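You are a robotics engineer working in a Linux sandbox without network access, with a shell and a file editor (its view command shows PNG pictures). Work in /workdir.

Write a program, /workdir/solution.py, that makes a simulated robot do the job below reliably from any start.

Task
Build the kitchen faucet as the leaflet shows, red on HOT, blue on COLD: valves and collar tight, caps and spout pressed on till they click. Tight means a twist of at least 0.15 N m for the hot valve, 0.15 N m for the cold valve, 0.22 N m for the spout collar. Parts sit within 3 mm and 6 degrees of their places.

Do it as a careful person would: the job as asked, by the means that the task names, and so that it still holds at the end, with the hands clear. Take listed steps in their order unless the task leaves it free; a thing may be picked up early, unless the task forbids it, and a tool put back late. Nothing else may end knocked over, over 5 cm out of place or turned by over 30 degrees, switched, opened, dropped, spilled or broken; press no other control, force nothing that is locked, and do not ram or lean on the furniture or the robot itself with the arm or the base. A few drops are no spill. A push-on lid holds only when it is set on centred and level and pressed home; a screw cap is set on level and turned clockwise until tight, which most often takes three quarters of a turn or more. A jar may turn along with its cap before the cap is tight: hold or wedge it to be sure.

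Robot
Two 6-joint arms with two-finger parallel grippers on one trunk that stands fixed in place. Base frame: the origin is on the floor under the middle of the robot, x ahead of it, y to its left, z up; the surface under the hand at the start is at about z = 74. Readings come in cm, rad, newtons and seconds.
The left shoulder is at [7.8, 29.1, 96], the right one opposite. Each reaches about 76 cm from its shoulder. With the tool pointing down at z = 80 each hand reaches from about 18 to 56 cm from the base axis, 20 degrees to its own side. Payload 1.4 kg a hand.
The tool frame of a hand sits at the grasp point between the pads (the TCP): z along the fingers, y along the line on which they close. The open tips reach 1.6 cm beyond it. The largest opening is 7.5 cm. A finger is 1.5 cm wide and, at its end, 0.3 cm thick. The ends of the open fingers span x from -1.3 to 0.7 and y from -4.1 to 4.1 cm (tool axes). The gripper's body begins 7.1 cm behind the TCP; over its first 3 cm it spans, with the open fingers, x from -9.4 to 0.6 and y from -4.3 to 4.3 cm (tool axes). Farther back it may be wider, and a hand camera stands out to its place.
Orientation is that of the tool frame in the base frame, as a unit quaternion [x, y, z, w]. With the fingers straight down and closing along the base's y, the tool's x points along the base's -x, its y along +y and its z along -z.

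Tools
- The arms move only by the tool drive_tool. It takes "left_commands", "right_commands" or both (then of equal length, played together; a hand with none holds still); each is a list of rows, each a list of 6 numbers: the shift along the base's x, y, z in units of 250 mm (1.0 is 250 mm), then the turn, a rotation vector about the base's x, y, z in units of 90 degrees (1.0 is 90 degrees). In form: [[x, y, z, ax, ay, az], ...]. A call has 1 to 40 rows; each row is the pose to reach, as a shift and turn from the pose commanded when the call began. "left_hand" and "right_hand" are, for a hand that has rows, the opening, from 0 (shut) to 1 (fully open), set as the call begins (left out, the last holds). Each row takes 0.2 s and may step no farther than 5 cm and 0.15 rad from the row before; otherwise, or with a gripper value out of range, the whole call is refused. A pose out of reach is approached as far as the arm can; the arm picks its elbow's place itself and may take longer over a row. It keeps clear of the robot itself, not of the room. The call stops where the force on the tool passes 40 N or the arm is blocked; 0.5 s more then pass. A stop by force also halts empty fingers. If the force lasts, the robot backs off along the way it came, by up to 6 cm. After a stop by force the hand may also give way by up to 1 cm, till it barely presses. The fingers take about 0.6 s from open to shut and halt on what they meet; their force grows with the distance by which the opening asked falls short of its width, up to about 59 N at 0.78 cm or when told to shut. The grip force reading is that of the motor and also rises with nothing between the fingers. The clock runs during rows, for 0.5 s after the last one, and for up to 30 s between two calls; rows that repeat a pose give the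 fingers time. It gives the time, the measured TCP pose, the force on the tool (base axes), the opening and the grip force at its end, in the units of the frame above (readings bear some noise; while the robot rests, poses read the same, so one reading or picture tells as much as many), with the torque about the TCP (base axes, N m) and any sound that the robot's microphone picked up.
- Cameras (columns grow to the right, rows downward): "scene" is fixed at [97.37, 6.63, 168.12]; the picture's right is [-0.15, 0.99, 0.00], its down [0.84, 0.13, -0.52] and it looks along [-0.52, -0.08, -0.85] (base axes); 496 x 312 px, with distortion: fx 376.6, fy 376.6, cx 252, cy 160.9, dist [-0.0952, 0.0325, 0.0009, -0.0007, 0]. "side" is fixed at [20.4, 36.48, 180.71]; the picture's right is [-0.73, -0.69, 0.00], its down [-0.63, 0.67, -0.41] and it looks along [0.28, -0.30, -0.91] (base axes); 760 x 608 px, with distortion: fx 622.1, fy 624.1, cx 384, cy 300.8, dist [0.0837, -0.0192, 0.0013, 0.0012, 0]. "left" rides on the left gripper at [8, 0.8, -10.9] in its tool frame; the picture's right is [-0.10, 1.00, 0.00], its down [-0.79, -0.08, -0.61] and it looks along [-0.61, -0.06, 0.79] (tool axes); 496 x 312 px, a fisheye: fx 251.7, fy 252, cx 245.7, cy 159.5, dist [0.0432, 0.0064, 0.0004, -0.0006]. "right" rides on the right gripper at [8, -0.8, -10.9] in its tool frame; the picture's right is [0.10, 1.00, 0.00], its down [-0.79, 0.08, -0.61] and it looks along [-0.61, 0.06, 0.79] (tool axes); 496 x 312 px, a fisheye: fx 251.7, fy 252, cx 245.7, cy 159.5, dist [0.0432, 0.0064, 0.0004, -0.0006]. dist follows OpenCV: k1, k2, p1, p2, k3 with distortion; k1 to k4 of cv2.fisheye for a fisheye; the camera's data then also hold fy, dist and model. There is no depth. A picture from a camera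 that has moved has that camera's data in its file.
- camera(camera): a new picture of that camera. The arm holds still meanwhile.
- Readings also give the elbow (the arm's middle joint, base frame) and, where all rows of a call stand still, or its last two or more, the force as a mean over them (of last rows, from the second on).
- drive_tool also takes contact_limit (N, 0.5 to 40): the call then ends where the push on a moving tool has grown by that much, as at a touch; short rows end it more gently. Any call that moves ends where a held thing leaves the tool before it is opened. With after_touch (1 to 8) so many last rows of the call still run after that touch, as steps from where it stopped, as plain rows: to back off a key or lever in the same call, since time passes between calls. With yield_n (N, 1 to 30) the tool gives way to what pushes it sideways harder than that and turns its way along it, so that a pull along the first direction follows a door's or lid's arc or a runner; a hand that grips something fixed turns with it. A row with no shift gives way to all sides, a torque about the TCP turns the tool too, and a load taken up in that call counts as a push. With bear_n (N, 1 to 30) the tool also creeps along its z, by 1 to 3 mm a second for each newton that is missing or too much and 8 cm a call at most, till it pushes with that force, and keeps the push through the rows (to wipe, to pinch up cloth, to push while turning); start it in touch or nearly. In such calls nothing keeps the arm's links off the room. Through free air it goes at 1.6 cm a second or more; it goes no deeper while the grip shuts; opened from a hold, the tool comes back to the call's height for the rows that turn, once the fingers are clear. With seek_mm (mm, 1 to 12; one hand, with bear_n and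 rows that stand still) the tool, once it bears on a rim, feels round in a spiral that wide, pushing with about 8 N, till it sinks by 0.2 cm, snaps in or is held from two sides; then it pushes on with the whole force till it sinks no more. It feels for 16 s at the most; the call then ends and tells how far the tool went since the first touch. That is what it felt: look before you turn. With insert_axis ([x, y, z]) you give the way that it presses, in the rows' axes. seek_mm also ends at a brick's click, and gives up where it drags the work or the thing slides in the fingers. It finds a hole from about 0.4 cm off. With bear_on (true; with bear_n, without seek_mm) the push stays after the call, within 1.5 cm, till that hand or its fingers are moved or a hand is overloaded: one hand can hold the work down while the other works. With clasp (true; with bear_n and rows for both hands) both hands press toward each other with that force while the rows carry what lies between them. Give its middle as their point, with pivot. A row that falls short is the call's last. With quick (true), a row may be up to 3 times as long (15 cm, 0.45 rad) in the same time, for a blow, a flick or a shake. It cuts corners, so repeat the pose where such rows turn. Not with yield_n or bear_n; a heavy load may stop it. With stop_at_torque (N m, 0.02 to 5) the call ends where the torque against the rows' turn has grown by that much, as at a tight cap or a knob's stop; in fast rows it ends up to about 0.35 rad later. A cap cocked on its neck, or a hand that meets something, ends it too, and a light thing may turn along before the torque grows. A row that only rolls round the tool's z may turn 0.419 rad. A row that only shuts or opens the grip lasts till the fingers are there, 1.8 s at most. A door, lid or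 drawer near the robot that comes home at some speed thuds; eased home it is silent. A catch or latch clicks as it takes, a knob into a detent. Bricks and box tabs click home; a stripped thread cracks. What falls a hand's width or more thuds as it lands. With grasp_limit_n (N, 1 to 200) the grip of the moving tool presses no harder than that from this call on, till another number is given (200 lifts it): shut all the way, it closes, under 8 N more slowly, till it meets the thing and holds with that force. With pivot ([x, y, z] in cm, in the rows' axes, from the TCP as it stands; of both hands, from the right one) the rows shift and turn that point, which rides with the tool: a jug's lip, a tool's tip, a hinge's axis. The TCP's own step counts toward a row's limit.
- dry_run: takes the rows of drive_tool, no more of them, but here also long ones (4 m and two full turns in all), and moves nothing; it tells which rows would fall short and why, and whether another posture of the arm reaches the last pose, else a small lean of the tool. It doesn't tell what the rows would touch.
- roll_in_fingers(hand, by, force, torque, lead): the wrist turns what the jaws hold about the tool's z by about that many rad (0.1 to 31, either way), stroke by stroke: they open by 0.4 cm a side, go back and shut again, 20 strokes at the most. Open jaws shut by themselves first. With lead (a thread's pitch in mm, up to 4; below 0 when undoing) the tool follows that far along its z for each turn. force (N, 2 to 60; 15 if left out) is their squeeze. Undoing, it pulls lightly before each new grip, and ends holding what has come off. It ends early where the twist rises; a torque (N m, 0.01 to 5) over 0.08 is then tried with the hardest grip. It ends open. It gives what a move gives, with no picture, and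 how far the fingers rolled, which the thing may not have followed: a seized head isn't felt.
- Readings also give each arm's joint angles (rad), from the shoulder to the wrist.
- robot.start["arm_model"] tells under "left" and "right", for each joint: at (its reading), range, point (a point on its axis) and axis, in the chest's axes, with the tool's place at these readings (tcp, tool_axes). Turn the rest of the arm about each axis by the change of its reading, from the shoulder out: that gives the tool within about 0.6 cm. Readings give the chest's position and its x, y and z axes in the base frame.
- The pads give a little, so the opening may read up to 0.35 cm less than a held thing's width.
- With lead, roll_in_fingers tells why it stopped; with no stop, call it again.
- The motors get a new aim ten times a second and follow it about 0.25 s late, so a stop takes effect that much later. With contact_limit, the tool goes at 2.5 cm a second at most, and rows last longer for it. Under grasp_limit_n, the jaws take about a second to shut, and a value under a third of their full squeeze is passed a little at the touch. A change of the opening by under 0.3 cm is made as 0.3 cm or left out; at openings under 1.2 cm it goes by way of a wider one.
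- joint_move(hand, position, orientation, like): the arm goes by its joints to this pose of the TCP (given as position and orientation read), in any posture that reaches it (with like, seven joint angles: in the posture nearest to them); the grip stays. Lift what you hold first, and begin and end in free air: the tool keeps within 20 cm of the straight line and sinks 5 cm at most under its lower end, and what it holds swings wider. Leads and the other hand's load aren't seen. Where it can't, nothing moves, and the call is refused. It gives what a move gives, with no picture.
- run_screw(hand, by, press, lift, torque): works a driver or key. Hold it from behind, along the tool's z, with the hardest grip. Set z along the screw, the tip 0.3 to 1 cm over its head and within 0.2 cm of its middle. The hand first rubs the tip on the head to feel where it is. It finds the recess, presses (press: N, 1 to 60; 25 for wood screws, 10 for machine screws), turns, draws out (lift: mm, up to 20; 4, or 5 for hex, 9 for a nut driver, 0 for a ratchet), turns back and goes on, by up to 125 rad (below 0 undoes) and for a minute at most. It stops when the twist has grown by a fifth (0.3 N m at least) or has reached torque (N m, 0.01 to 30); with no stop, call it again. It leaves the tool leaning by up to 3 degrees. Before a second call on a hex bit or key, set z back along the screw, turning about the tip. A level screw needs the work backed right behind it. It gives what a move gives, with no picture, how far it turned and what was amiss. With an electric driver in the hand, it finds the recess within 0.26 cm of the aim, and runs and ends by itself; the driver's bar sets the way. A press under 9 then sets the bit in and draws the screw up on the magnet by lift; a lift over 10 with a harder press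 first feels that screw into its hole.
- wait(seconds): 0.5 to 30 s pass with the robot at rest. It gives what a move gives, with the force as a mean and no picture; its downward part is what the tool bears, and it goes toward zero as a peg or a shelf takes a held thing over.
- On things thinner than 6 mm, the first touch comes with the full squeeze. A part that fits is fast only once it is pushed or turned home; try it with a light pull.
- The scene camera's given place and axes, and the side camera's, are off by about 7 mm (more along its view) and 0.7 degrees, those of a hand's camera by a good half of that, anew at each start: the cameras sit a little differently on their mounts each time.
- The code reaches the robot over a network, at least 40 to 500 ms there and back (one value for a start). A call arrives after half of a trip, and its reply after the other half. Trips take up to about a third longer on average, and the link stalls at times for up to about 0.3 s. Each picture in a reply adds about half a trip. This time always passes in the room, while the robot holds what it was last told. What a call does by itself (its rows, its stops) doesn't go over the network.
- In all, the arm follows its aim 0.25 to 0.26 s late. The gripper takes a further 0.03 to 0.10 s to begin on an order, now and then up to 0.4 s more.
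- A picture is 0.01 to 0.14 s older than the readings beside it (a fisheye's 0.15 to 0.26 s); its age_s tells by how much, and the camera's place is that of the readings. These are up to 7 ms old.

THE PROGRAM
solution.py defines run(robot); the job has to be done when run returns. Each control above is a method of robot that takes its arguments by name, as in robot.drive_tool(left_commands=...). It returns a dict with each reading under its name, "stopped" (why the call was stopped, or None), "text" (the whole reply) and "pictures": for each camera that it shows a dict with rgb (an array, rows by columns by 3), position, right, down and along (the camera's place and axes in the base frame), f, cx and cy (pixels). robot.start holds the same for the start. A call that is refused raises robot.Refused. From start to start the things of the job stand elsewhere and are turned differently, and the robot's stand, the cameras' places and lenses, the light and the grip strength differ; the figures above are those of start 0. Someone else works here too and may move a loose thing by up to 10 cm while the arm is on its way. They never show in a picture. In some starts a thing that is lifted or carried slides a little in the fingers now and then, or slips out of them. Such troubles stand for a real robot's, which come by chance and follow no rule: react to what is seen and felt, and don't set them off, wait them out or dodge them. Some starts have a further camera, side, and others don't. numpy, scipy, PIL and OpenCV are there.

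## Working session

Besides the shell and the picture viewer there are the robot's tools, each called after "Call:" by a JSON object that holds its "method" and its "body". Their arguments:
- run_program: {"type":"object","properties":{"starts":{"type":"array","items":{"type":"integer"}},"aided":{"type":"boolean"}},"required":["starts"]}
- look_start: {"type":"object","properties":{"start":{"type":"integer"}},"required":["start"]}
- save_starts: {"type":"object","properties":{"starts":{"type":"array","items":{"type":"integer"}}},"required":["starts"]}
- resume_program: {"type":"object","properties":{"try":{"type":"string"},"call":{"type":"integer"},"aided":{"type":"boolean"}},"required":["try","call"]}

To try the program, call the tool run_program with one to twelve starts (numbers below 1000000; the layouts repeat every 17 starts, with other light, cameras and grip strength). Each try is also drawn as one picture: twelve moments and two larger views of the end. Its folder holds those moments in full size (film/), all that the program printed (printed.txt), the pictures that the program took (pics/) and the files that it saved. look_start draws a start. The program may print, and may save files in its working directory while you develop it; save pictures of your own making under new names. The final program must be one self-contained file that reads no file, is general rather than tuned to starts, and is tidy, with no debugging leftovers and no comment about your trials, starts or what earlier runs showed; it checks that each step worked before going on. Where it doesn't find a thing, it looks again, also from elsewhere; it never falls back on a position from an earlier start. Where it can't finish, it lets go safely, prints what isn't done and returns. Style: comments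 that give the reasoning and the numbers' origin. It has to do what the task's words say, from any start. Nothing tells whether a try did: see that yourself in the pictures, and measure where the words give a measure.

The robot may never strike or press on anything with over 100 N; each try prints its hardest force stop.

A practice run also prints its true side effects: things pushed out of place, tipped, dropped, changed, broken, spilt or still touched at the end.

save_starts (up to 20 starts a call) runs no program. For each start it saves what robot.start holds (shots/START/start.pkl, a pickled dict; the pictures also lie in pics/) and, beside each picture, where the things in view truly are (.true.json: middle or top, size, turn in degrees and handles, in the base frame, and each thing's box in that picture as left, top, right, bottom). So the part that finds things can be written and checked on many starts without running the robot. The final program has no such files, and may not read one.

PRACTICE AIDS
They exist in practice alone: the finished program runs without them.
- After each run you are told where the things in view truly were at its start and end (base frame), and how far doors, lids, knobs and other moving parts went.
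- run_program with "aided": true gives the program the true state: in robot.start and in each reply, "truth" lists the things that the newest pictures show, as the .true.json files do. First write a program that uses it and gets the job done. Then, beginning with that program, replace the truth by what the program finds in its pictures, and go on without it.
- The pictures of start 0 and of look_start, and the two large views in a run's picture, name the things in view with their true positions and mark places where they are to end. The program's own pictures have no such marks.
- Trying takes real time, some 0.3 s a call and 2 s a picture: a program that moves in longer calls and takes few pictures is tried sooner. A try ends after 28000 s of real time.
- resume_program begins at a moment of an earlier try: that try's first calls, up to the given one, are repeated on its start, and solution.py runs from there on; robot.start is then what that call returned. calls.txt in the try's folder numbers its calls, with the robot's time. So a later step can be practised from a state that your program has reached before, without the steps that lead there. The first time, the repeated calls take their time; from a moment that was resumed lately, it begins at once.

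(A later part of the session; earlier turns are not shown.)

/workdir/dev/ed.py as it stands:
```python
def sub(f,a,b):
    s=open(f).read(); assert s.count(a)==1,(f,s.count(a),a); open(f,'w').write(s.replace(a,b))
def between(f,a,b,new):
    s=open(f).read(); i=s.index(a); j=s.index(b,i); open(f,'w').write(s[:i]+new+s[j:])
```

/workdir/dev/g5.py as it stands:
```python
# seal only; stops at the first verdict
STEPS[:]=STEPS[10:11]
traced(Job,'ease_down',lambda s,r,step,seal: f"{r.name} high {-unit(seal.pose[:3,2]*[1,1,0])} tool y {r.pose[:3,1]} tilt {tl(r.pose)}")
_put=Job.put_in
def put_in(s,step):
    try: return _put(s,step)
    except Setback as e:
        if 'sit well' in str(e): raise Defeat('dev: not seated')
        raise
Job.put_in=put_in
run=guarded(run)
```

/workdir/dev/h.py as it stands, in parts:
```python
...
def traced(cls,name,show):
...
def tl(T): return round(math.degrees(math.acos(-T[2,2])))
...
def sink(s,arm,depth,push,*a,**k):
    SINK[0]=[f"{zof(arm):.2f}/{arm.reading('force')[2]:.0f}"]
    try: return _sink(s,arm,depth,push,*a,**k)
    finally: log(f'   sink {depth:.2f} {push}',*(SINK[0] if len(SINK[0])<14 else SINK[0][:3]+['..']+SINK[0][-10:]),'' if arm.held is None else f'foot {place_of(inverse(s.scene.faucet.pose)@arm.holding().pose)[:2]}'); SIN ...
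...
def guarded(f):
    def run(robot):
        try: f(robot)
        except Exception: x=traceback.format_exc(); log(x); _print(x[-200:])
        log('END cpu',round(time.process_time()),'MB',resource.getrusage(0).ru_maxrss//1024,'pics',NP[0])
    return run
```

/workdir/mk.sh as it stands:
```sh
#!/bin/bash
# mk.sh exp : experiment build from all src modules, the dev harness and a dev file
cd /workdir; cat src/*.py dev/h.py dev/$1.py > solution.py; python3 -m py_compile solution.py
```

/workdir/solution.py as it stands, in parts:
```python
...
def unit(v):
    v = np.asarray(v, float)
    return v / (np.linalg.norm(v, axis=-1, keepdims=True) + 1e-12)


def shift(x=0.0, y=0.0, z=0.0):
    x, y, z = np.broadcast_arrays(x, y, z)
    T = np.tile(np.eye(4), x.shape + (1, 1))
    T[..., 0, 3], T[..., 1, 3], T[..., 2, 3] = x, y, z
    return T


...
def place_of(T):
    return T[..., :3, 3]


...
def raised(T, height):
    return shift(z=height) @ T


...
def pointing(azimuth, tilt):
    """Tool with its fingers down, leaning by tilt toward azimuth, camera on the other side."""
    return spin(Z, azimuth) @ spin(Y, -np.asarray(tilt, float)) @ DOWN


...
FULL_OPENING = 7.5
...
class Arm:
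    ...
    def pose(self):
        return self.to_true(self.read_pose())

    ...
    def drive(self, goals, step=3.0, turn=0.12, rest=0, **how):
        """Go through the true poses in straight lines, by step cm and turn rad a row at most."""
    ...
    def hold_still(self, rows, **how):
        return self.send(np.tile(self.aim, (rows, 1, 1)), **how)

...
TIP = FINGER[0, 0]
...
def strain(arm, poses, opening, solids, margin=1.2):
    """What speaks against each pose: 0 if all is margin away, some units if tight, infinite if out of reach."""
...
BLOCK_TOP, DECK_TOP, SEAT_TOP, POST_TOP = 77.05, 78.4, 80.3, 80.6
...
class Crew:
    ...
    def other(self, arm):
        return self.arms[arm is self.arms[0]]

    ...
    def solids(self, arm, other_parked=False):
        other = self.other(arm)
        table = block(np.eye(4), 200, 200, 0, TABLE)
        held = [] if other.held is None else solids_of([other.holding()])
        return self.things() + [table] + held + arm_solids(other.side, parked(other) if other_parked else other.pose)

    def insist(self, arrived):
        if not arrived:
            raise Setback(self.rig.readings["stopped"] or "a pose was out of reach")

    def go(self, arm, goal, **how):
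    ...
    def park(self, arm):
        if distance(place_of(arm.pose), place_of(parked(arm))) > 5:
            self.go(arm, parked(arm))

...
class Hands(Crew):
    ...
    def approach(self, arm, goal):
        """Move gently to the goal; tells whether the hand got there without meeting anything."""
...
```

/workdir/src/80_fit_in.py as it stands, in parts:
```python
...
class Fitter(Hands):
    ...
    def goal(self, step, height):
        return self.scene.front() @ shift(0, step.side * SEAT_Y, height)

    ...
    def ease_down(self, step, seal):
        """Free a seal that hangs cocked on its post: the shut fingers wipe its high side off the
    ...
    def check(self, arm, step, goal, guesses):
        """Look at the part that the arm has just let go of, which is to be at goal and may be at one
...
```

Call:
{"method": "run_program", "body": {"starts": [0,1,2,3,4,5,6,10], "aided": true}}

```text
start 0: the program ran to its end; ended at 221 s after 174 calls; force stops 0; side effects: none; picture: runs/026_start0/film.png
truly, at the start (base frame, cm): jumper washer middle [47.2, 17.1, 75.4], turned 38.0 degrees; valve shroud middle [60.0, 43.0, 76.6], turned -166.0 degrees; cross handle middle [33.1, -19.2, 74.8], turned -92.0 degrees; jumper washer middle [49.6, 31.9, 75.4], turned 157.0 degrees; valve shroud middle [33.9, 35.2, 76.6], turned 42.0 degrees; cross handle middle [63.7, 2.5, 74.8], turned -162.0 degrees; spout seal middle [54.6, -19.0, 74.2], turned -76.0 degrees; hot valve middle [69.2, 14.2, 75.3], turned 27.0 degrees; hot index cap middle [58.4, -18.9, 74.8], turned 150.0 degrees; cold valve middle [29.1, 17.0, 75.3], turned 100.0 degrees; cold index cap middle [32.6, -4.6, 74.8], turned 77.0 degrees; spout collar middle [40.0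, 24.6, 75.7], turned -15.0 degrees; swan neck spout middle [60.7, -36.0, 83.5], turned -78.0 degrees; valve board middle [56.5, 29.0, 75.2], turned -90.0 degrees; spout board middle [59.2, -33.2, 75.6], turned -78.0 degrees
truly, at the end (base frame, cm): jumper washer middle [47.2, 17.1, 75.4], turned 38.0 degrees; valve shroud middle [60.0, 43.0, 76.6], turned -166.0 degrees; cross handle middle [33.1, -19.2, 74.8], turned -92.0 degrees; jumper washer middle [49.6, 31.9, 75.4], turned 157.0 degrees; valve shroud middle [33.9, 35.2, 76.6], turned 42.0 degrees; cross handle middle [63.7, 2.5, 74.8], turned -162.0 degrees; spout seal middle [53.5, 0.0, 78.6], turned -71.0 degrees; hot valve middle [69.2, 14.2, 75.3], turned 27.0 degrees; hot index cap middle [58.4, -18.9, 74.8], turned 150.0 degrees; cold valve middle [29.1, 17.0, 75.3], turned 100.0 degrees; cold index cap middle [32.6, -4.6, 74.8], turned 77.0 degrees; spout collar middle [40.0, 24.6, 75.7], turned -15.0 degrees; swan neck spout middle [60.7, -36.0, 83.5], turned -78.0 degrees; valve board middle [56.5, 29.0, 75.2], turned -90.0 degrees; spout board middle [59.2, -33.2, 75.6], turned -78.0 degrees
The faucet is built.

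start 1: the program ran to its end; ended at 82 s after 63 calls; force stops 0; side effects: none; picture: runs/026_start1/film.png
truly, at the start (base frame, cm): jumper washer middle [34.0, 16.5, 75.4], turned -165.0 degrees; valve shroud middle [40.5, 27.2, 76.6], turned -21.0 degrees; cross handle middle [37.8, -12.5, 74.8], turned -20.0 degrees; jumper washer middle [68.9, 29.7, 75.4], turned -19.0 degrees; valve shroud middle [37.7, 40.7, 76.6], turned 148.0 degrees; cross handle middle [28.1, 0.1, 74.8], turned -65.0 degrees; spout seal middle [52.1, -17.0, 74.2], turned 128.0 degrees; hot valve middle [39.9, -1.2, 75.3], turned -71.0 degrees; hot index cap middle [35.3, 8.7, 74.8], turned -102.0 degrees; cold valve middle [32.4, 23.8, 75.3], turned 109.0 degrees; cold index cap middle [41.8, 18.1, 74.8], turned 132.0 degrees; spout collar middle [27.0, -11.0, 75.7], turned 59.0 degrees; swan neck spout middle [44.0, -35.0, 83.5], turned -87.0 degrees; spout board middle [43.0, -32.0, 75.6], turned -87.0 degrees; valve board middle [51.5, 29.0, 75.2], turned -90.0 degrees
truly, at the end (base frame, cm): jumper washer middle [34.0, 16.5, 75.4], turned -165.0 degrees; valve shroud middle [40.5, 27.2, 76.6], turned -21.0 degrees; cross handle middle [37.8, -12.5, 74.8], turned -20.0 degrees; jumper washer middle [68.9, 29.7, 75.4], turned -19.0 degrees; valve shroud middle [37.7, 40.7, 76.6], turned 148.0 degrees; cross handle middle [28.1, 0.1, 74.8], turned -65.0 degrees; spout seal middle [48.5, 0.0, 78.6], turned -158.0 degrees; hot valve middle [39.9, -1.2, 75.3], turned -71.0 degrees; hot index cap middle [35.3, 8.7, 74.8], turned -102.0 degrees; cold valve middle [32.4, 23.8, 75.3], turned 109.0 degrees; cold index cap middle [41.8, 18.1, 74.8],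 turned 132.0 degrees; spout collar middle [27.0, -11.0, 75.7], turned 59.0 degrees; swan neck spout middle [44.0, -35.0, 83.5], turned -87.0 degrees; spout board middle [43.0, -32.0, 75.6], turned -87.0 degrees; valve board middle [51.5, 29.0, 75.2], turned -90.0 degrees
The faucet is built.

start 2: the program ran to its end; ended at 108 s after 82 calls; force stops 0; side effects: none; picture: runs/026_start2/film.png
truly, at the start (base frame, cm): jumper washer middle [32.2, 22.0, 75.4], turned -146.0 degrees; valve shroud middle [26.3, 26.6, 76.6], turned -107.0 degrees; cross handle middle [28.0, -5.8, 74.8], turned -90.0 degrees; jumper washer middle [50.6, 3.6, 75.4], turned -127.0 degrees; valve shroud middle [20.5, -4.6, 76.6], turned -111.0 degrees; cross handle middle [26.3, -17.6, 74.8], turned 41.0 degrees; spout seal middle [48.7, -22.4, 74.2], turned 147.0 degrees; hot valve middle [18.4, 14.5, 75.3], turned -132.0 degrees; hot index cap middle [28.4, 2.9, 74.8], turned -91.0 degrees; cold valve middle [47.8, 12.0, 75.3], turned -61.0 degrees; cold index cap middle [21.4, 2.5, 74.8], turned 34.0 degrees; spout collar middle [24.7, -28.2, 75.7], turned -165.0 degrees; swan neck spout middle [41.6, -39.0, 83.5], turned -95.0 degrees; valve board middle [41.5, 24.0, 75.2], turned -90.0 degrees; spout board middle [41.0, -36.0, 75.6], turned -95.0 degrees; faucet leaflet middle [65.6, 2.7, 87.3], turned -88.0 degrees
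truly, at the end (base frame, cm): jumper washer middle [32.2, 22.0, 75.4], turned -146.0 degrees; valve shroud middle [26.3, 26.6, 76.6], turned -107.0 degrees; cross handle middle [28.0, -5.8, 74.8], turned -90.0 degrees; jumper washer middle [50.6, 3.6, 75.4], turned -127.0 degrees; valve shroud middle [20.5, -4.6, 76.6], turned -111.0 degrees; cross handle middle [26.3, -17.6, 74.8], turned 41.0 degrees; spout seal middle [38.5, -5.0, 78.6], turned 177.0 degrees; hot valve middle [18.4, 14.5, 75.3], turned -132.0 degrees; hot index cap middle [28.4, 2.9, 74.8], turned -91.0 degrees; cold valve middle [47.8, 12.0, 75.3], turned -61.0 degrees; cold index cap middle [21.4, 2.5, 74.8], turned 34.0 degrees; spout collar middle [24.7, -28.2, 75.7], turned -165.0 degrees; swan neck spout middle [41.6, -39.0, 83.5], turned -95.0 degrees; spout board middle [41.0, -36.0, 75.6], turned -95.0 degrees; valve board middle [41.5, 24.0, 75.2], turned -90.0 degrees
The faucet is built.

start 3: the program ran to its end; ended at 106 s after 83 calls; force stops 0; side effects: none; picture: runs/026_start3/film.png
truly, at the start (base frame, cm): jumper washer middle [31.3, 25.9, 75.4], turned 54.0 degrees; valve shroud middle [55.0, 32.6, 76.6], turned 117.0 degrees; cross handle middle [24.3, -9.7, 74.8], turned -111.0 degrees; jumper washer middle [30.1, 1.4, 75.4], turned 74.0 degrees; valve shroud middle [34.6, 12.1, 76.6], turned 67.0 degrees; cross handle middle [21.6, 1.7, 74.8], turned 96.0 degrees; spout seal middle [38.1, -37.6, 74.2], turned 96.0 degrees; hot valve middle [23.2, 32.3, 75.3], turned -88.0 degrees; hot index cap middle [52.9, 2.0, 74.8], turned -111.0 degrees; cold valve middle [18.9, 23.2, 75.3], turned -172.0 degrees; cold index cap middle [55.4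, -3.6, 74.8], turned 75.0 degrees; spout collar middle [24.8, 11.1, 75.7], turned -111.0 degrees; swan neck spout middle [50.4, -33.5, 83.5], turned -69.0 degrees; spout board middle [48.5, -31.0, 75.6], turned -69.0 degrees; valve board middle [46.5, 24.0, 75.2], turned -90.0 degrees
truly, at the end (base frame, cm): jumper washer middle [31.3, 25.9, 75.4], turned 54.0 degrees; valve shroud middle [55.0, 32.6, 76.6], turned 117.0 degrees; cross handle middle [24.3, -9.7, 74.8], turned -111.0 degrees; jumper washer middle [30.1, 1.4, 75.4], turned 74.0 degrees; valve shroud middle [34.6, 12.1, 76.6], turned 67.0 degrees; cross handle middle [21.6, 1.7, 74.8], turned 96.0 degrees; spout seal middle [43.5, -5.0, 78.6], turned -165.0 degrees; hot valve middle [23.2, 32.3, 75.3], turned -88.0 degrees; hot index cap middle [52.9, 2.0, 74.8], turned -111.0 degrees; cold valve middle [18.9, 23.2, 75.3], turned -172.0 degrees; cold index cap middle [55.4, -3.6, 74.8], turned 75.0 degrees; spout collar middle [24.8, 11.1, 75.7], turned -111.0 degrees; swan neck spout middle [50.4, -33.5, 83.5], turned -69.0 degrees; valve board middle [46.5, 24.0, 75.2], turned -90.0 degrees; spout board middle [48.5, -31.0, 75.6], turned -69.0 degrees
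The faucet is built.

start 4: the program ran to its end; ended at 77 s after 54 calls; force stops 0; side effects: none; picture: runs/026_start4/film.png
truly, at the start (base frame, cm): jumper washer middle [42.2, 32.3, 75.4], turned -42.0 degrees; valve shroud middle [20.2, 29.6, 76.6], turned -154.0 degrees; cross handle middle [30.8, -10.5, 74.8], turned 91.0 degrees; jumper washer middle [29.0, 23.8, 75.4], turned 175.0 degrees; valve shroud middle [33.4, 0.0, 76.6], turned -96.0 degrees; cross handle middle [28.7, 13.7, 74.8], turned 176.0 degrees; spout seal middle [25.0, -2.7, 74.2], turned -153.0 degrees; hot valve middle [61.9, 40.0, 75.3], turned 169.0 degrees; hot index cap middle [56.9, 5.2, 74.8], turned -58.0 degrees; cold valve middle [58.5, 11.2, 75.3], turned -167.0 degrees; cold index cap middle [20.2, 7.6, 74.8], turned -137.0 degrees; spout collar middle [55.1, 20.5, 75.7], turned -83.0 degrees; swan neck spout middle [39.9, -31.2, 83.5], turned -75.0 degrees; spout board middle [38.3, -28.5, 75.6], turned -75.0 degrees; valve board middle [53.6, 34.4, 75.2], turned -105.0 degrees
truly, at the end (base frame, cm): jumper washer middle [42.2, 32.3, 75.4], turned -42.0 degrees; valve shroud middle [20.2, 29.6, 76.6], turned -154.0 degrees; cross handle middle [30.8, -10.5, 74.8], turned 91.0 degrees; jumper washer middle [29.0, 23.8, 75.4], turned 175.0 degrees; valve shroud middle [33.4, 0.0, 76.6], turned -96.0 degrees; cross handle middle [28.7, 13.7, 74.8], turned 176.0 degrees; spout seal middle [43.5, 5.0, 78.6], turned -131.0 degrees; hot valve middle [61.9, 40.0, 75.3], turned 169.0 degrees; hot index cap middle [56.9, 5.2, 74.8], turned -58.0 degrees; cold valve middle [58.5, 11.2, 75.3], turned -167.0 degrees; cold index cap middle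 [20.2, 7.6, 74.8], turned -137.0 degrees; spout collar middle [55.1, 20.5, 75.7], turned -83.0 degrees; swan neck spout middle [39.9, -31.2, 83.5], turned -75.0 degrees; spout board middle [38.3, -28.5, 75.6], turned -75.0 degrees; valve board middle [53.6, 34.4, 75.2], turned -105.0 degrees
The faucet is built.

start 5: the program ran to its end; ended at 157 s after 111 calls; force stops 0; side effects: none; picture: runs/026_start5/film.png
truly, at the start (base frame, cm): jumper washer middle [44.8, 12.0, 75.4], turned 30.0 degrees; valve shroud middle [34.8, 10.8, 76.6], turned -51.0 degrees; cross handle middle [40.2, -16.6, 74.8], turned -163.0 degrees; jumper washer middle [47.6, 30.0, 75.4], turned -95.0 degrees; valve shroud middle [40.4, 24.1, 76.6], turned 156.0 degrees; cross handle middle [44.6, -27.6, 74.8], turned 50.0 degrees; spout seal middle [63.6, -29.9, 75.2], turned -98.0 degrees; hot valve middle [61.5, 32.2, 75.3], turned 141.0 degrees; hot index cap middle [37.0, -34.8, 74.8], turned 173.0 degrees; cold valve middle [29.5, 29.7, 75.3], turned -44.0 degrees; cold index cap middle [61.2, -17.9, 74.8], turned -141.0 degrees; spout collar middle [39.6, -4.1, 75.7], turned -118.0 degrees; swan neck spout middle [67.7, -36.5, 83.5], turned -54.0 degrees; valve board middle [56.5, 24.2, 75.2], turned -83.0 degrees
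truly, at the end (base frame, cm): jumper washer middle [44.8, 12.0, 75.4], turned 30.0 degrees; valve shroud middle [34.8, 10.8, 76.6], turned -51.0 degrees; cross handle middle [40.2, -16.6, 74.8], turned -163.0 degrees; jumper washer middle [47.6, 30.0, 75.4], turned -95.0 degrees; valve shroud middle [40.4, 24.1, 76.6], turned 156.0 degrees; cross handle middle [44.6, -27.6, 74.8], turned 50.0 degrees; spout seal middle [53.5, -5.0, 78.6], turned -89.0 degrees; hot valve middle [61.5, 32.2, 75.3], turned 141.0 degrees; hot index cap middle [37.0, -34.8, 74.8], turned 173.0 degrees; cold valve middle [29.5, 29.7, 75.3], turned -44.0 degrees; cold index cap middle [61.2, -17.9, 74.8], turned -141.0 degrees; spout collar middle [39.6, -4.1, 75.7], turned -118.0 degrees; swan neck spout middle [67.7, -36.4, 83.5], turned -54.0 degrees; valve board middle [56.5, 24.2, 75.2], turned -83.0 degrees
The faucet is built.

start 6: the program ran to its end; ended at 167 s after 107 calls; force stops 0; side effects: none; picture: runs/026_start6/film.png
truly, at the start (base frame, cm): jumper washer middle [57.0, 44.5, 75.4], turned 66.0 degrees; valve shroud middle [35.1, 39.2, 76.6], turned 4.0 degrees; cross handle middle [36.5, 7.5, 74.8], turned -141.0 degrees; jumper washer middle [42.5, 17.6, 75.4], turned 160.0 degrees; valve shroud middle [46.4, -4.2, 76.6], turned -47.0 degrees; cross handle middle [33.3, -5.7, 74.8], turned 163.0 degrees; spout seal middle [28.7, -19.2, 74.8], turned 45.0 degrees; hot valve middle [64.9, 36.6, 75.3], turned -123.0 degrees; hot index cap middle [43.1, 44.1, 74.8], turned 73.0 degrees; cold valve middle [51.7, 25.9, 75.4], turned -115.0 degrees; cold index cap middle [41.4, 32.8, 74.8], turned 35.0 degrees; spout collar middle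 [34.5, 27.1, 75.7], turned -7.0 degrees; swan neck spout middle [40.9, -26.7, 83.5], turned -89.0 degrees; spout board middle [40.0, -23.7, 75.6], turned -89.0 degrees; valve board middle [54.8, 33.2, 75.2], turned -96.0 degrees
truly, at the end (base frame, cm): jumper washer middle [57.0, 44.5, 75.4], turned 66.0 degrees; valve shroud middle [35.1, 39.2, 76.6], turned 4.0 degrees; cross handle middle [36.5, 7.5, 74.8], turned -141.0 degrees; jumper washer middle [42.5, 17.6, 75.4], turned 160.0 degrees; valve shroud middle [46.4, -4.2, 76.6], turned -47.0 degrees; cross handle middle [33.3, -5.7, 74.8], turned 163.0 degrees; spout seal middle [53.5, 5.0, 78.6], turned 81.0 degrees; hot valve middle [64.9, 36.6, 75.3], turned -123.0 degrees; hot index cap middle [43.1, 44.1, 74.8], turned 73.0 degrees; cold valve middle [51.7, 25.9, 75.4], turned -115.0 degrees; cold index cap middle [41.4, 32.8, 74.8], turned 35.0 degrees; spout collar middle [34.5, 27.1, 75.7], turned -7.0 degrees; swan neck spout middle [41.1, -26.7, 83.5], turned -90.0 degrees; spout board middle [40.2, -23.8, 75.6], turned -90.0 degrees; valve board middle [54.8, 33.2, 75.2], turned -96.0 degrees
The faucet is built.

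start 10: the program ran to its end; ended at 125 s after 83 calls; force stops 0; side effects: none; picture: runs/026_start10/film.png
truly, at the start (base frame, cm): jumper washer middle [32.0, 41.0, 75.4], turned -57.0 degrees; valve shroud middle [31.6, 26.7, 76.6], turned 129.0 degrees; cross handle middle [25.6, -4.5, 74.8], turned 21.0 degrees; jumper washer middle [39.6, 43.2, 75.4], turned 109.0 degrees; valve shroud middle [38.7, -2.0, 76.6], turned 15.0 degrees; cross handle middle [28.7, -22.4, 74.8], turned -145.0 degrees; spout seal middle [59.3, -13.6, 75.0], turned -171.0 degrees; hot valve middle [46.2, 29.7, 76.3], turned -145.0 degrees; hot index cap middle [59.4, 1.2, 74.8], turned -168.0 degrees; cold valve middle [52.7, 24.6, 75.4], turned -101.0 degrees; cold index cap middle [32.5, 18.1, 74.8], turned -171.0 degrees; spout collar middle [35.2, 9.2, 75.7], turned -156.0 degrees; swan neck spout middle [57.6, -24.9, 83.5], turned -86.0 degrees; valve board middle [50.7, 32.5, 75.2], turned -101.0 degrees; spout board middle [56.6, -22.0, 75.6], turned -86.0 degrees
truly, at the end (base frame, cm): jumper washer middle [32.0, 41.0, 75.4], turned -57.0 degrees; valve shroud middle [31.6, 26.7, 76.6], turned 129.0 degrees; cross handle middle [25.6, -4.5, 74.8], turned 21.0 degrees; jumper washer middle [39.6, 43.2, 75.4], turned 109.0 degrees; valve shroud middle [38.7, -2.0, 76.6], turned 15.0 degrees; cross handle middle [28.7, -22.4, 74.8], turned -145.0 degrees; spout seal middle [48.5, 5.0, 78.6], turned 174.0 degrees; hot valve middle [46.2, 29.7, 76.3], turned -145.0 degrees; hot index cap middle [59.4, 1.2, 74.8], turned -168.0 degrees; cold valve middle [52.7, 24.6, 75.4], turned -101.0 degrees; cold index cap middle [32.5, 18.1,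 74.8], turned -171.0 degrees; spout collar middle [35.2, 9.2, 75.7], turned -156.0 degrees; swan neck spout middle [57.6, -25.1, 83.5], turned -87.0 degrees; valve board middle [50.7, 32.5, 75.2], turned -101.0 degrees; spout board middle [56.6, -22.2, 75.6], turned -87.0 degrees
The faucet is built.
```

```bash
cd /workdir; for k in 0 2 3 5 6 10; do echo "=== $k"; grep -E "ease|check|FAIL|>>|!" runs/026_start$k/log.txt | sed -e 's/\[.0\.[0-9]*\/.*\] off/ off/' | cut -c1-170; done; grep -E "sink 1.6" runs/026_start0/log.txt | cut -c1-200
```

```text
=== 0
[58 77s]    check pic 11 False rating 0.94  off [0.1  0.03 1.53] err [0.01 0.03 0.  ] tilt 32/31 true [53.7, 0.0, 80.1] yaw -61.0
[80 102s]    ease_down right high [-1.    0.02 -0.  ] tool y [-0.98  0.18  0.  ] tilt 28
[90 114s]    check pic 15 False rating 0.98  off [0.05 0.05 1.52] err [0.05 0.11 0.08] tilt 33/32 true [53.4, -0.1, 80.0] yaw -69.0
[108 144s]    ease_down left high [ 0.93  0.36 -0.  ] tool y [ 0.94  0.34 -0.  ] tilt 32
[118 153s]    check pic 19 False rating 0.97  off [ 0.1  -0.08  1.37] err [ 0.16 -0.04  0.05] tilt 22/21 true [53.5, 0.0, 79.9] yaw -79.0
[141 180s]    ease_down left high [-0.78 -0.63 -0.  ] tool y [ 0.77  0.64 -0.  ] tilt 23
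[151 190s]    check pic 23 False rating 0.93  off [ 0.11 -0.05  1.14] err [ 0.06 -0.09  0.04] tilt 17/16 true [53.5, 0.0, 79.7] yaw -70.0
[169 213s]    ease_down left high [ 0.8  0.6 -0. ] tool y [ 0.76  0.64 -0.  ] tilt 27
[173 216s]    check pic 25 True rating 0.95  off [ 0.06  0.03 -0.01] err [ 0.06  0.03 -0.01] tilt 0/0 true [53.5, 0.0, 78.6] yaw -71.0
[174 221s] >> The faucet is built.
=== 2
[59 78s]    check pic 11 False rating 0.90  off [0.02 0.04 1.53] err [-0.    0.01  0.02] tilt 25/23 true [38.6, -5.0, 80.1] yaw 169.0
[77 101s]    ease_down right high [-0.9   0.43 -0.  ] tool y [-0.87  0.5  -0.  ] tilt 0
[81 103s]    check pic 13 True rating 0.74  off [ 0.04 -0.06 -0.02] err [ 0.04 -0.06 -0.02] tilt 0/0 true [38.5, -5.0, 78.6] yaw 177.0
[82 108s] >> The faucet is built.
=== 3
[62 79s]    check pic 13 False rating 0.93  off [0.1  0.02 1.38] err [ 0.01  0.   -0.04] tilt 25/20 true [43.5, -5.0, 80.0] yaw -164.0
[78 99s]    ease_down right high [ 0.99  0.13 -0.  ] tool y [-0.99 -0.17 -0.  ] tilt 0
[82 101s]    check pic 15 True rating 0.62  off [ 0.03 -0.1  -0.05] err [ 0.03 -0.1  -0.05] tilt 0/0 true [43.5, -5.0, 78.6] yaw -165.0
[83 106s] >> The faucet is built.
=== 5
[63 90s]    check pic 11 False rating 0.96  off [0.09 0.11 1.53] err [0.17 0.04 0.01] tilt 22/20 true [53.4, -5.0, 80.1] yaw -83.0
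[79 113s]    ease_down right high [ 0.36  0.93 -0.  ] tool y [ 0.34  0.94 -0.  ] tilt 23
[89 124s]    check pic 15 False rating 1.00  off [ 0.12 -0.03  1.34] err [0.13 0.04 0.03] tilt 23/22 true [53.5, -5.0, 79.9] yaw -94.0
[106 149s]    ease_down right high [-0.05 -1.   -0.  ] tool y [ 0.  1. -0.] tilt 19
[110 152s]    check pic 17 True rating 0.72  off [0.07 0.03 0.04] err [0.08 0.03 0.04] tilt 1/0 true [53.5, -5.0, 78.6] yaw -89.0
[111 156s] >> The faucet is built.
=== 6
[58 90s]    check pic 11 False rating 0.97  off [ 0.07 -0.02  1.54] err [ 0.12 -0.03  0.02] tilt 30/28 true [53.4, 5.1, 80.1] yaw 71.0
[73 118s]    ease_down right high [ 0.5  -0.86 -0.  ] tool y [-0.5   0.87  0.01] tilt 32
[83 128s]    check pic 15 False rating 1.03  off [0.02 0.09 1.42] err [0.04 0.02 0.11] tilt 19/19 true [53.5, 5.0, 79.9] yaw 87.0
[102 160s]    ease_down left high [-0.33  0.94 -0.  ] tool y [-0.34  0.94 -0.  ] tilt 23
[106 162s]    check pic 17 True rating 0.94  off [0.05 0.04 0.03] err [0.05 0.04 0.03] tilt 1/0 true [53.5, 5.0, 78.6] yaw 81.0
[107 167s] >> The faucet is built.
=== 10
[59 82s]    check pic 13 False rating 1.01  off [-0.04  0.03  1.57] err [-0.07  0.09  0.15] tilt 25/24 true [48.6, 4.9, 80.0] yaw 177.0
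[78 116s]    ease_down left high [-0.82  0.58 -0.  ] tool y [ 0.77 -0.64  0.  ] tilt 0
[82 119s]    check pic 15 True rating 0.61  off [-0.01  0.    0.02] err [-0.01  0.    0.02] tilt 0/0 true [48.5, 5.0, 78.6] yaw 174.0
[83 125s] >> The faucet is built.
[78 99s]    sink 1.60 6.0 81.17/-1 81.13/1 80.94/1 80.82/-1 80.60/1 80.42/0 80.29/-0 80.17/0 80.10/2 79.96/4 79.88/5 79.78/7 
[106 140s]    sink 1.60 6.0 81.14/0 80.96/0 80.74/-1 80.59/1 80.45/2 80.28/1 80.19/1 80.06/4 79.99/6 79.93/7 
[139 177s]    sink 1.60 6.0 81.12/1 80.98/1 80.74/1 80.54/-0 80.41/0 80.17/3 80.09/4 80.02/6 79.96/7 
[167 210s]    sink 1.60 6.0 81.13/0 81.01/0 80.80/1 80.63/0 80.41/0 80.27/1 80.06/1 79.83/-1 79.59/0 79.44/-1 
```

```bash
cd /workdir; python3 - <<'E'
exec(open('dev/ed.py').read())
between('src/80_fit_in.py',"    def ease_down(","    def check(",'''    def ease_down(self, step, seal):
        """Free a seal that hangs cocked on its post: one fingertip wipes its high side off the
        top, then both push it down, astride the post. Returns the arm that has done it."""
        high, opening = -unit(seal.pose[:3, 2] * [1, 1, 0]), 2.4
        azimuths, tilts = np.meshgrid(np.radians(np.arange(-180, 180, 10)), np.arange(0, 0.8, 0.08))
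        tools = self.goal(step, POST_TOP + 0.25) @ pointing(azimuths.ravel(), tilts.ravel()) @ shift(-0.55, 0, -TIP)
        costs = np.array([strain(arm, raised(tools, 1.0), opening, self.solids(arm, other_parked=True))
                          + strain(arm, np.array([raised(tools, -1.5), raised(tools, 4.0)]), opening, []).sum(0)
                          + 3 * tilts.ravel() ** 2 - 6 * (tools[:, :3, 1] @ high) ** 2 for arm in self.arms])
        which, k = np.unravel_index(costs.argmin(), costs.shape)
        arm, astride = self.arms[which], tools[k]
        start = astride @ shift(y=-1.5 * np.sign(astride[:3, 1] @ high))
        self.park(self.other(arm))
        self.go(arm, raised(start, 3.0), opening=opening)
        self.approach(arm, start)
        self.approach(arm, astride)
        self.sink(arm, 1.8, 8.0, lambda: (place_of(astride) - place_of(arm.pose)) * [1, 1, 0])
        self.insist(arm.drive([arm.pose, raised(astride, 1.0), raised(astride, 4.0)], step=1.0))
        arm.hold_still(1, opening=FULL_OPENING)
        return arm

''')
E
cat dev/g3.py; cat >> dev/h.py <<'E'
traced(Job,'ease_down',lambda s,r,step,seal: f"{r.name} high {-unit(seal.pose[:3,2]*[1,1,0])} tool y {r.pose[:3,1]} tilt {tl(r.pose)}")
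E
sed -i "/traced(Job,'ease_down'/d" dev/g5.py
cat > dev/g3.py <<'E'
FRESH[0]=True
run=guarded(run)
E
./mk.sh g3; python3 -c "import ast;ast.parse(open('solution.py').read())"
```

```text
run=guarded(run)
```

Call:
{"method": "run_program", "body": {"starts": [0,2,3,4,5,6,7,8], "aided": true}}

```text
start 0: the program ran to its end; ended at 1185 s after 746 calls; force stops 0; side effects: none; picture: runs/027_start0/film.png
truly, at the start (base frame, cm): jumper washer middle [47.2, 17.1, 75.4], turned 38.0 degrees; valve shroud middle [60.0, 43.0, 76.6], turned -166.0 degrees; cross handle middle [33.1, -19.2, 74.8], turned -92.0 degrees; jumper washer middle [49.6, 31.9, 75.4], turned 157.0 degrees; valve shroud middle [33.9, 35.2, 76.6], turned 42.0 degrees; cross handle middle [63.7, 2.5, 74.8], turned -162.0 degrees; spout seal middle [54.6, -19.0, 74.2], turned -76.0 degrees; hot valve middle [69.2, 14.2, 75.3], turned 27.0 degrees; hot index cap middle [58.4, -18.9, 74.8], turned 150.0 degrees; cold valve middle [29.1, 17.0, 75.3], turned 100.0 degrees; cold index cap middle [32.6, -4.6, 74.8], turned 77.0 degrees; spout collar middle [40.0, 24.6, 75.7], turned -15.0 degrees; swan neck spout middle [60.7, -36.0, 83.5], turned -78.0 degrees; valve board middle [56.5, 29.0, 75.2], turned -90.0 degrees; spout board middle [59.2, -33.2, 75.6], turned -78.0 degrees
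truly, at the end (base frame, cm): jumper washer middle [53.5, -10.2, 80.2], turned 8.0 degrees; valve shroud middle [53.5, 10.2, 81.0], turned 165.0 degrees; cross handle middle [33.1, -19.2, 74.8], turned -92.0 degrees; jumper washer middle [53.5, 10.2, 80.2], turned 128.0 degrees; valve shroud middle [53.5, -10.2, 81.0], turned -49.0 degrees; cross handle middle [66.7, -5.9, 74.8], turned -168.0 degrees; spout seal middle [54.6, -19.0, 74.2], turned -76.0 degrees; hot valve middle [53.5, 10.1, 82.8], turned 146.0 degrees; hot index cap middle [58.4, -18.9, 74.8], turned 150.0 degrees; cold valve middle [53.5, -10.2, 82.8], turned 135.0 degrees; cold index cap middle [32.6, -4.6, 74.8], turned 77.0 degrees; spout collar middle [40.0, 24.6, 75.7], turned -15.0 degrees; swan neck spout middle [60.7, -36.0, 83.5], turned -78.0 degrees; valve board middle [56.5, 29.0, 75.2], turned -90.0 degrees; spout board middle [59.2, -33.2, 75.6], turned -78.0 degrees
Setback: the handle isn't where it was
Setback: the fingers didn't catch the hot valve
Setback: stopped in row 4 (left hand): the held thing left the tool; the commanded pose is
Setback: the fingers didn't catch the handle
Setback: the fingers didn't catch the handle
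Setback: the handle is out of reach
Setback: the fingers didn't catch the handle
Setback: the handle is out of reach
Setback: the handle is out of reach
Setback: the handle is out of reach
Giving up: it went wrong too often
Not done: hot handle, cold handle, hot cap, cold cap, seal, collar, spout

start 2: the program ran to its end; ended at 2792 s after 1756 calls; force stops 0; side effects: none; picture: runs/027_start2/film.png
truly, at the start (base frame, cm): jumper washer middle [32.2, 22.0, 75.4], turned -146.0 degrees; valve shroud middle [26.3, 26.6, 76.6], turned -107.0 degrees; cross handle middle [28.0, -5.8, 74.8], turned -90.0 degrees; jumper washer middle [50.6, 3.6, 75.4], turned -127.0 degrees; valve shroud middle [20.5, -4.6, 76.6], turned -111.0 degrees; cross handle middle [26.3, -17.6, 74.8], turned 41.0 degrees; spout seal middle [48.7, -22.4, 74.2], turned 147.0 degrees; hot valve middle [18.4, 14.5, 75.3], turned -132.0 degrees; hot index cap middle [28.4, 2.9, 74.8], turned -91.0 degrees; cold valve middle [47.8, 12.0, 75.3], turned -61.0 degrees; cold index cap middle [21.4, 2.5, 74.8], turned 34.0 degrees; spout collar middle [24.7, -28.2, 75.7], turned -165.0 degrees; swan neck spout middle [41.6, -39.0, 83.5], turned -95.0 degrees; valve board middle [41.5, 24.0, 75.2], turned -90.0 degrees; spout board middle [41.0, -36.0, 75.6], turned -95.0 degrees; faucet leaflet middle [65.6, 2.7, 87.3], turned -88.0 degrees
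truly, at the end (base frame, cm): jumper washer middle [38.5, 5.1, 80.2], turned -159.0 degrees; valve shroud middle [38.5, 5.2, 81.0], turned -91.0 degrees; cross handle middle [38.5, 5.2, 84.4], turned -1.0 degrees; jumper washer middle [38.4, -15.2, 80.2], turned -126.0 degrees; valve shroud middle [38.5, -15.2, 81.0], turned -50.0 degrees; cross handle middle [38.5, -15.2, 84.4], turned 91.0 degrees; spout seal middle [38.5, -5.0, 78.6], turned 159.0 degrees; hot index cap middle [38.5, 5.2, 86.0], turned -46.0 degrees; cold valve middle [38.5, -15.2, 82.8], turned 120.0 degrees; cold index cap middle [38.5, -15.2, 86.0], turned -3.0 degrees; spout collar middle [38.5, -5.0, 81.3], turned 157.0 degrees; swan neck spout middle [33.0, -5.3, 90.1], turned -87.0 degrees; spout board middle [41.0, -35.9, 75.6], turned -95.0 degrees; valve board middle [41.5, 24.0, 75.2], turned -90.0 degrees
Setback: the fingers didn't catch the hot valve
Setback: a pose was out of reach
Setback: a pose was out of reach
Setback: a pose was out of reach
Setback: the handle doesn't show where it should
Setback: a pose was out of reach
The faucet is built.

start 3: the program ran to its end; ended at 2017 s after 1298 calls; force stops 0; side effects: none; picture: runs/027_start3/film.png
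truly, at the start (base frame, cm): jumper washer middle [31.3, 25.9, 75.4], turned 54.0 degrees; valve shroud middle [55.0, 32.6, 76.6], turned 117.0 degrees; cross handle middle [24.3, -9.7, 74.8], turned -111.0 degrees; jumper washer middle [30.1, 1.4, 75.4], turned 74.0 degrees; valve shroud middle [34.6, 12.1, 76.6], turned 67.0 degrees; cross handle middle [21.6, 1.7, 74.8], turned 96.0 degrees; spout seal middle [38.1, -37.6, 74.2], turned 96.0 degrees; hot valve middle [23.2, 32.3, 75.3], turned -88.0 degrees; hot index cap middle [52.9, 2.0, 74.8], turned -111.0 degrees; cold valve middle [18.9, 23.2, 75.3], turned -172.0 degrees; cold index cap middle [55.4, -3.6, 74.8], turned 75.0 degrees; spout collar middle [24.8, 11.1, 75.7], turned -111.0 degrees; swan neck spout middle [50.4, -33.5, 83.5], turned -69.0 degrees; spout board middle [48.5, -31.0, 75.6], turned -69.0 degrees; valve board middle [46.5, 24.0, 75.2], turned -90.0 degrees
truly, at the end (base frame, cm): jumper washer middle [43.5, 5.2, 80.2], turned 39.0 degrees; valve shroud middle [43.5, 5.2, 81.0], turned 86.0 degrees; cross handle middle [43.5, -15.2, 84.4], turned -180.0 degrees; jumper washer middle [43.5, -15.2, 80.2], turned 30.0 degrees; valve shroud middle [43.5, -15.2, 81.0], turned 52.0 degrees; cross handle middle [43.5, 5.1, 84.4], turned 178.0 degrees; spout seal middle [43.5, -5.0, 78.6], turned 170.0 degrees; hot valve middle [43.5, 5.2, 82.8], turned 92.0 degrees; hot index cap middle [43.5, 5.2, 86.0], turned -97.0 degrees; cold valve middle [43.5, -15.2, 82.8], turned -15.0 degrees; cold index cap middle [43.5, -15.2, 86.0], turned 103.0 degrees; spout collar middle [43.5, -5.0, 81.3], turned 134.0 degrees; swan neck spout middle [38.0, -5.1, 90.1], turned -89.0 degrees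; valve board middle [46.5, 24.0, 75.2], turned -90.0 degrees; spout board middle [48.4, -31.0, 75.6], turned -69.0 degrees
Setback: stopped in row 7 (left hand): the held thing left the tool; the commanded pose is
Setback: stopped in row 4 (left hand): the held thing left the tool; the commanded pose is
Setback: the collar is out of reach
Setback: the collar isn't where it was
The faucet is built.

start 4: the program ran to its end; ended at 3642 s after 2564 calls; force stops 0; side effects: none; picture: runs/027_start4/film.png
truly, at the start (base frame, cm): jumper washer middle [42.2, 32.3, 75.4], turned -42.0 degrees; valve shroud middle [20.2, 29.6, 76.6], turned -154.0 degrees; cross handle middle [30.8, -10.5, 74.8], turned 91.0 degrees; jumper washer middle [29.0, 23.8, 75.4], turned 175.0 degrees; valve shroud middle [33.4, 0.0, 76.6], turned -96.0 degrees; cross handle middle [28.7, 13.7, 74.8], turned 176.0 degrees; spout seal middle [25.0, -2.7, 74.2], turned -153.0 degrees; hot valve middle [61.9, 40.0, 75.3], turned 169.0 degrees; hot index cap middle [56.9, 5.2, 74.8], turned -58.0 degrees; cold valve middle [58.5, 11.2, 75.3], turned -167.0 degrees; cold index cap middle [20.2, 7.6, 74.8], turned -137.0 degrees; spout collar middle [55.1, 20.5, 75.7], turned -83.0 degrees; swan neck spout middle [39.9, -31.2, 83.5], turned -75.0 degrees; spout board middle [38.3, -28.5, 75.6], turned -75.0 degrees; valve board middle [53.6, 34.4, 75.2], turned -105.0 degrees
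truly, at the end (base frame, cm): jumper washer middle [43.4, 15.2, 80.2], turned -54.0 degrees; valve shroud middle [43.5, 15.1, 81.0], turned -92.0 degrees; cross handle middle [43.5, -5.2, 84.4], turned 91.0 degrees; valve shroud middle [43.5, -5.1, 81.0], turned -110.0 degrees; cross handle middle [43.5, 15.2, 84.4], turned 85.0 degrees; spout seal middle [25.0, -2.7, 74.2], turned -153.0 degrees; hot valve middle [43.5, 15.2, 82.8], turned 72.0 degrees; hot index cap middle [30.5, 6.8, 74.8], turned 173.0 degrees; cold valve middle [43.5, -5.2, 82.8], turned 45.0 degrees; cold index cap middle [20.2, 7.6, 74.8], turned -137.0 degrees; spout collar middle [55.4, 20.6, 75.7], turned 26.0 degrees; swan neck spout middle [39.9, -31.2, 83.5], turned -75.0 degrees; spout board middle [38.3, -28.5, 75.6], turned -75.0 degrees; valve board middle [53.6, 34.4, 75.2], turned -105.0 degrees
Setback: stopped in row 4 (left hand): the held thing left the tool; the commanded pose is
Setback: the handle doesn't show where it should
Setback: the handle isn't where it was
Setback: stopped in row 5 (right hand): the held thing left the tool; the commanded pose i
Setback: the hot cap doesn't go in
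Setback: the hot cap doesn't go in
Setback: the hot cap doesn't go in
Setback: a pose was out of reach
Setback: the hot cap doesn't go in
Setback: the hot cap doesn't go in
Setback: the hot cap doesn't go in
Giving up: it went wrong too often
Not done: hot cap, cold cap, seal, collar, spout

start 5: the program ran to its end; ended at 2949 s after 1846 calls; force stops 1, the hardest at 41 N; side effects: none; picture: runs/027_start5/film.png
truly, at the start (base frame, cm): jumper washer middle [44.8, 12.0, 75.4], turned 30.0 degrees; valve shroud middle [34.8, 10.8, 76.6], turned -51.0 degrees; cross handle middle [40.2, -16.6, 74.8], turned -163.0 degrees; jumper washer middle [47.6, 30.0, 75.4], turned -95.0 degrees; valve shroud middle [40.4, 24.1, 76.6], turned 156.0 degrees; cross handle middle [44.6, -27.6, 74.8], turned 50.0 degrees; spout seal middle [63.6, -29.9, 75.2], turned -98.0 degrees; hot valve middle [61.5, 32.2, 75.3], turned 141.0 degrees; hot index cap middle [37.0, -34.8, 74.8], turned 173.0 degrees; cold valve middle [29.5, 29.7, 75.3], turned -44.0 degrees; cold index cap middle [61.2, -17.9, 74.8], turned -141.0 degrees; spout collar middle [39.6, -4.1, 75.7], turned -118.0 degrees; swan neck spout middle [67.7, -36.5, 83.5], turned -54.0 degrees; valve board middle [56.5, 24.2, 75.2], turned -83.0 degrees
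truly, at the end (base frame, cm): jumper washer middle [53.5, -15.2, 80.2], turned 0.0 degrees; valve shroud middle [53.5, -15.2, 81.0], turned -98.0 degrees; cross handle middle [53.5, 5.1, 84.4], turned -87.0 degrees; jumper washer middle [53.5, 5.1, 80.2], turned -127.0 degrees; valve shroud middle [53.5, 5.2, 81.0], turned 140.0 degrees; cross handle middle [53.5, -15.2, 84.4], turned 92.0 degrees; spout seal middle [53.5, -5.0, 78.6], turned -92.0 degrees; hot valve middle [53.5, 5.1, 82.8], turned -119.0 degrees; hot index cap middle [53.5, 5.1, 86.0], turned 11.0 degrees; cold valve middle [53.5, -15.2, 82.8], turned 91.0 degrees; cold index cap middle [53.5, -15.2, 86.0], turned -131.0 degrees; spout collar middle [53.5, -5.0, 81.3], turned 180.0 degrees; swan neck spout middle [48.0, -4.7, 90.1], turned -93.0 degrees; valve board middle [56.5, 24.2, 75.2], turned -83.0 degrees
truly, parts that move: tea box lid turns from 0 (shut) to 150 (open) degrees: -0 at the start, -0 to -0 on the way, -0 at the end
Setback: the collar doesn't go in
Setback: stopped in row 2 (right hand): the force on the tool passed its limit at 41 N (th
Setback: stopped in row 3 (left hand): the held thing left the tool; the commanded pose is
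Setback: the fingers met something on their way to the spout
The faucet is built.

start 6: the program ran to its end; ended at 1332 s after 774 calls; force stops 0; side effects: none; picture: runs/027_start6/film.png
truly, at the start (base frame, cm): jumper washer middle [57.0, 44.5, 75.4], turned 66.0 degrees; valve shroud middle [35.1, 39.2, 76.6], turned 4.0 degrees; cross handle middle [36.5, 7.5, 74.8], turned -141.0 degrees; jumper washer middle [42.5, 17.6, 75.4], turned 160.0 degrees; valve shroud middle [46.4, -4.2, 76.6], turned -47.0 degrees; cross handle middle [33.3, -5.7, 74.8], turned 163.0 degrees; spout seal middle [28.7, -19.2, 74.8], turned 45.0 degrees; hot valve middle [64.9, 36.6, 75.3], turned -123.0 degrees; hot index cap middle [43.1, 44.1, 74.8], turned 73.0 degrees; cold valve middle [51.7, 25.9, 75.4], turned -115.0 degrees; cold index cap middle [41.4, 32.8, 74.8], turned 35.0 degrees; spout collar middle [34.5, 27.1, 75.7], turned -7.0 degrees; swan neck spout middle [40.9, -26.7, 83.5], turned -89.0 degrees; spout board middle [40.0, -23.7, 75.6], turned -89.0 degrees; valve board middle [54.8, 33.2, 75.2], turned -96.0 degrees
truly, at the end (base frame, cm): jumper washer middle [53.5, 15.2, 80.2], turned 36.0 degrees; valve shroud middle [53.5, 15.2, 81.0], turned -24.0 degrees; cross handle middle [36.5, 7.5, 74.8], turned -141.0 degrees; jumper washer middle [53.5, -5.2, 80.2], turned 141.0 degrees; valve shroud middle [41.7, -1.1, 76.6], turned -134.0 degrees; cross handle middle [33.3, -5.7, 74.8], turned 163.0 degrees; spout seal middle [28.7, -19.2, 74.8], turned 45.0 degrees; hot valve middle [53.5, 15.1, 82.8], turned -13.0 degrees; hot index cap middle [43.1, 44.1, 74.8], turned 73.0 degrees; cold valve middle [53.5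, -5.2, 82.8], turned 165.0 degrees; cold index cap middle [41.4, 32.8, 74.8], turned 35.0 degrees; spout collar middle [34.5, 27.1, 75.7], turned -7.0 degrees; swan neck spout middle [40.9, -26.7, 83.5], turned -89.0 degrees; spout board middle [40.0, -23.7, 75.6], turned -89.0 degrees; valve board middle [54.8, 33.2, 75.2], turned -96.0 degrees
Setback: stopped in row 5 (left hand): the held thing left the tool; the commanded pose is
Setback: stopped in row 5 (right hand): the held thing left the tool; the commanded pose i
Setback: the shroud can't be made out in the hand
Setback: the shroud doesn't show where it should
Setback: the fingers didn't catch the shroud
Setback: the shroud isn't where it was
Setback: the shroud isn't where it was
Setback: the shroud isn't where it was
Giving up: it went wrong too often
Not done: cold shroud, hot handle, cold handle, hot cap, cold cap, seal, collar, spout

start 7: the program ran to its end; ended at 2024 s after 1250 calls; force stops 0; side effects: none; picture: runs/027_start7/film.png
truly, at the start (base frame, cm): jumper washer middle [33.4, 24.8, 75.4], turned 8.0 degrees; valve shroud middle [22.2, 10.2, 76.6], turned 2.0 degrees; cross handle middle [51.5, -15.0, 74.8], turned -171.0 degrees; jumper washer middle [31.8, 14.6, 75.4], turned -60.0 degrees; valve shroud middle [32.8, 36.4, 76.6], turned 98.0 degrees; cross handle middle [31.6, -36.7, 74.8], turned 120.0 degrees; spout seal middle [25.3, -23.2, 74.2], turned 2.0 degrees; hot valve middle [39.6, 13.6, 75.3], turned -172.0 degrees; hot index cap middle [19.8, -29.2, 74.8], turned -9.0 degrees; cold valve middle [24.5, 33.4, 75.3], turned 115.0 degrees; cold index cap middle [33.6, 7.2, 74.8], turned -135.0 degrees; spout collar middle [33.0, -2.5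, 75.7], turned 41.0 degrees; swan neck spout middle [51.5, -39.1, 83.5], turned -90.0 degrees; valve board middle [46.5, 24.0, 75.2], turned -90.0 degrees; spout board middle [50.7, -36.1, 75.6], turned -90.0 degrees
truly, at the end (base frame, cm): jumper washer middle [43.5, 5.2, 80.2], turned -8.0 degrees; valve shroud middle [43.5, -15.1, 81.0], turned -45.0 degrees; cross handle middle [43.5, 5.1, 84.4], turned 179.0 degrees; jumper washer middle [43.5, -15.2, 80.2], turned -106.0 degrees; valve shroud middle [43.6, 5.2, 81.0], turned 66.0 degrees; cross handle middle [43.5, -15.2, 84.4], turned -178.0 degrees; spout seal middle [43.5, -5.0, 78.6], turned 5.0 degrees; hot index cap middle [43.5, 5.2, 86.0], turned 94.0 degrees; cold valve middle [43.5, -15.2, 82.8], turned -164.0 degrees; cold index cap middle [43.5, -15.2, 86.0], turned 150.0 degrees; spout collar middle [43.5, -5.0, 81.3], turned -38.0 degrees; swan neck spout middle [38.0, -5.3, 90.1], turned -87.0 degrees; valve board middle [46.5, 24.0, 75.2], turned -90.0 degrees; spout board middle [50.7, -36.0, 75.6], turned -90.0 degrees
Setback: the hot valve can't be made out in the hand
Setback: the collar isn't where it was
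Setback: stopped in row 4 (left hand): the held thing left the tool; the commanded pose is
The faucet is built.

start 8: the program ran to its end; ended at 221 s after 134 calls; force stops 0; side effects: none; picture: runs/027_start8/film.png
truly, at the start (base frame, cm): jumper washer middle [18.7, 13.6, 75.4], turned -109.0 degrees; valve shroud middle [24.8, 47.0, 76.6], turned 26.0 degrees; cross handle middle [25.3, -31.0, 74.8], turned -173.0 degrees; jumper washer middle [23.4, 30.3, 75.4], turned -149.0 degrees; valve shroud middle [25.1, 18.7, 76.6], turned 65.0 degrees; cross handle middle [21.3, -9.8, 74.8], turned -75.0 degrees; spout seal middle [25.7, -7.0, 74.2], turned -61.0 degrees; hot valve middle [49.5, 36.1, 75.3], turned -97.0 degrees; hot index cap middle [24.4, 1.5, 74.8], turned 110.0 degrees; cold valve middle [42.0, 44.6, 75.3], turned 12.0 degrees; cold index cap middle [21.1, 39.2, 74.8], turned -131.0 degrees; spout collar middle [30.3, 8.2, 75.7], turned -168.0 degrees; swan neck spout middle [47.4, -27.2, 83.5], turned -91.0 degrees; valve board middle [41.5, 34.0, 75.2], turned -90.0 degrees; spout board middle [46.6, -24.2, 75.6], turned -91.0 degrees; faucet leaflet middle [65.2, 18.0, 87.3], turned -93.0 degrees
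truly, at the end (base frame, cm): jumper washer middle [18.7, 13.6, 75.4], turned -109.0 degrees; valve shroud middle [24.8, 47.0, 76.6], turned 26.0 degrees; cross handle middle [25.3, -31.0, 74.8], turned -173.0 degrees; jumper washer middle [23.4, 30.3, 75.4], turned -149.0 degrees; valve shroud middle [25.1, 18.7, 76.6], turned 65.0 degrees; cross handle middle [21.3, -9.8, 74.8], turned -75.0 degrees; spout seal middle [25.7, -7.0, 74.2], turned -61.0 degrees; hot valve middle [49.5, 36.1, 75.3], turned -97.0 degrees; hot index cap middle [24.4, 1.5, 74.8], turned 110.0 degrees; cold valve middle [42.0, 44.6, 75.3], turned 12.0 degrees; cold index cap middle [21.1, 39.2, 74.8], turned -131.0 degrees; spout collar middle [30.3, 8.2, 75.7], turned -168.0 degrees; swan neck spout middle [47.4, -27.2, 83.5], turned -91.0 degrees; valve board middle [41.5, 34.0, 75.2], turned -90.0 degrees; spout board middle [46.6, -24.2, 75.6], turned -91.0 degrees
^^^^^^^^
  File "solution.py", line 2331, in tl
    def tl(T): return round(math.degrees(math.acos(-T[2,2])))
                                         ~~~~~~~~~^^^^^^^^^
ValueError: math domain error
```

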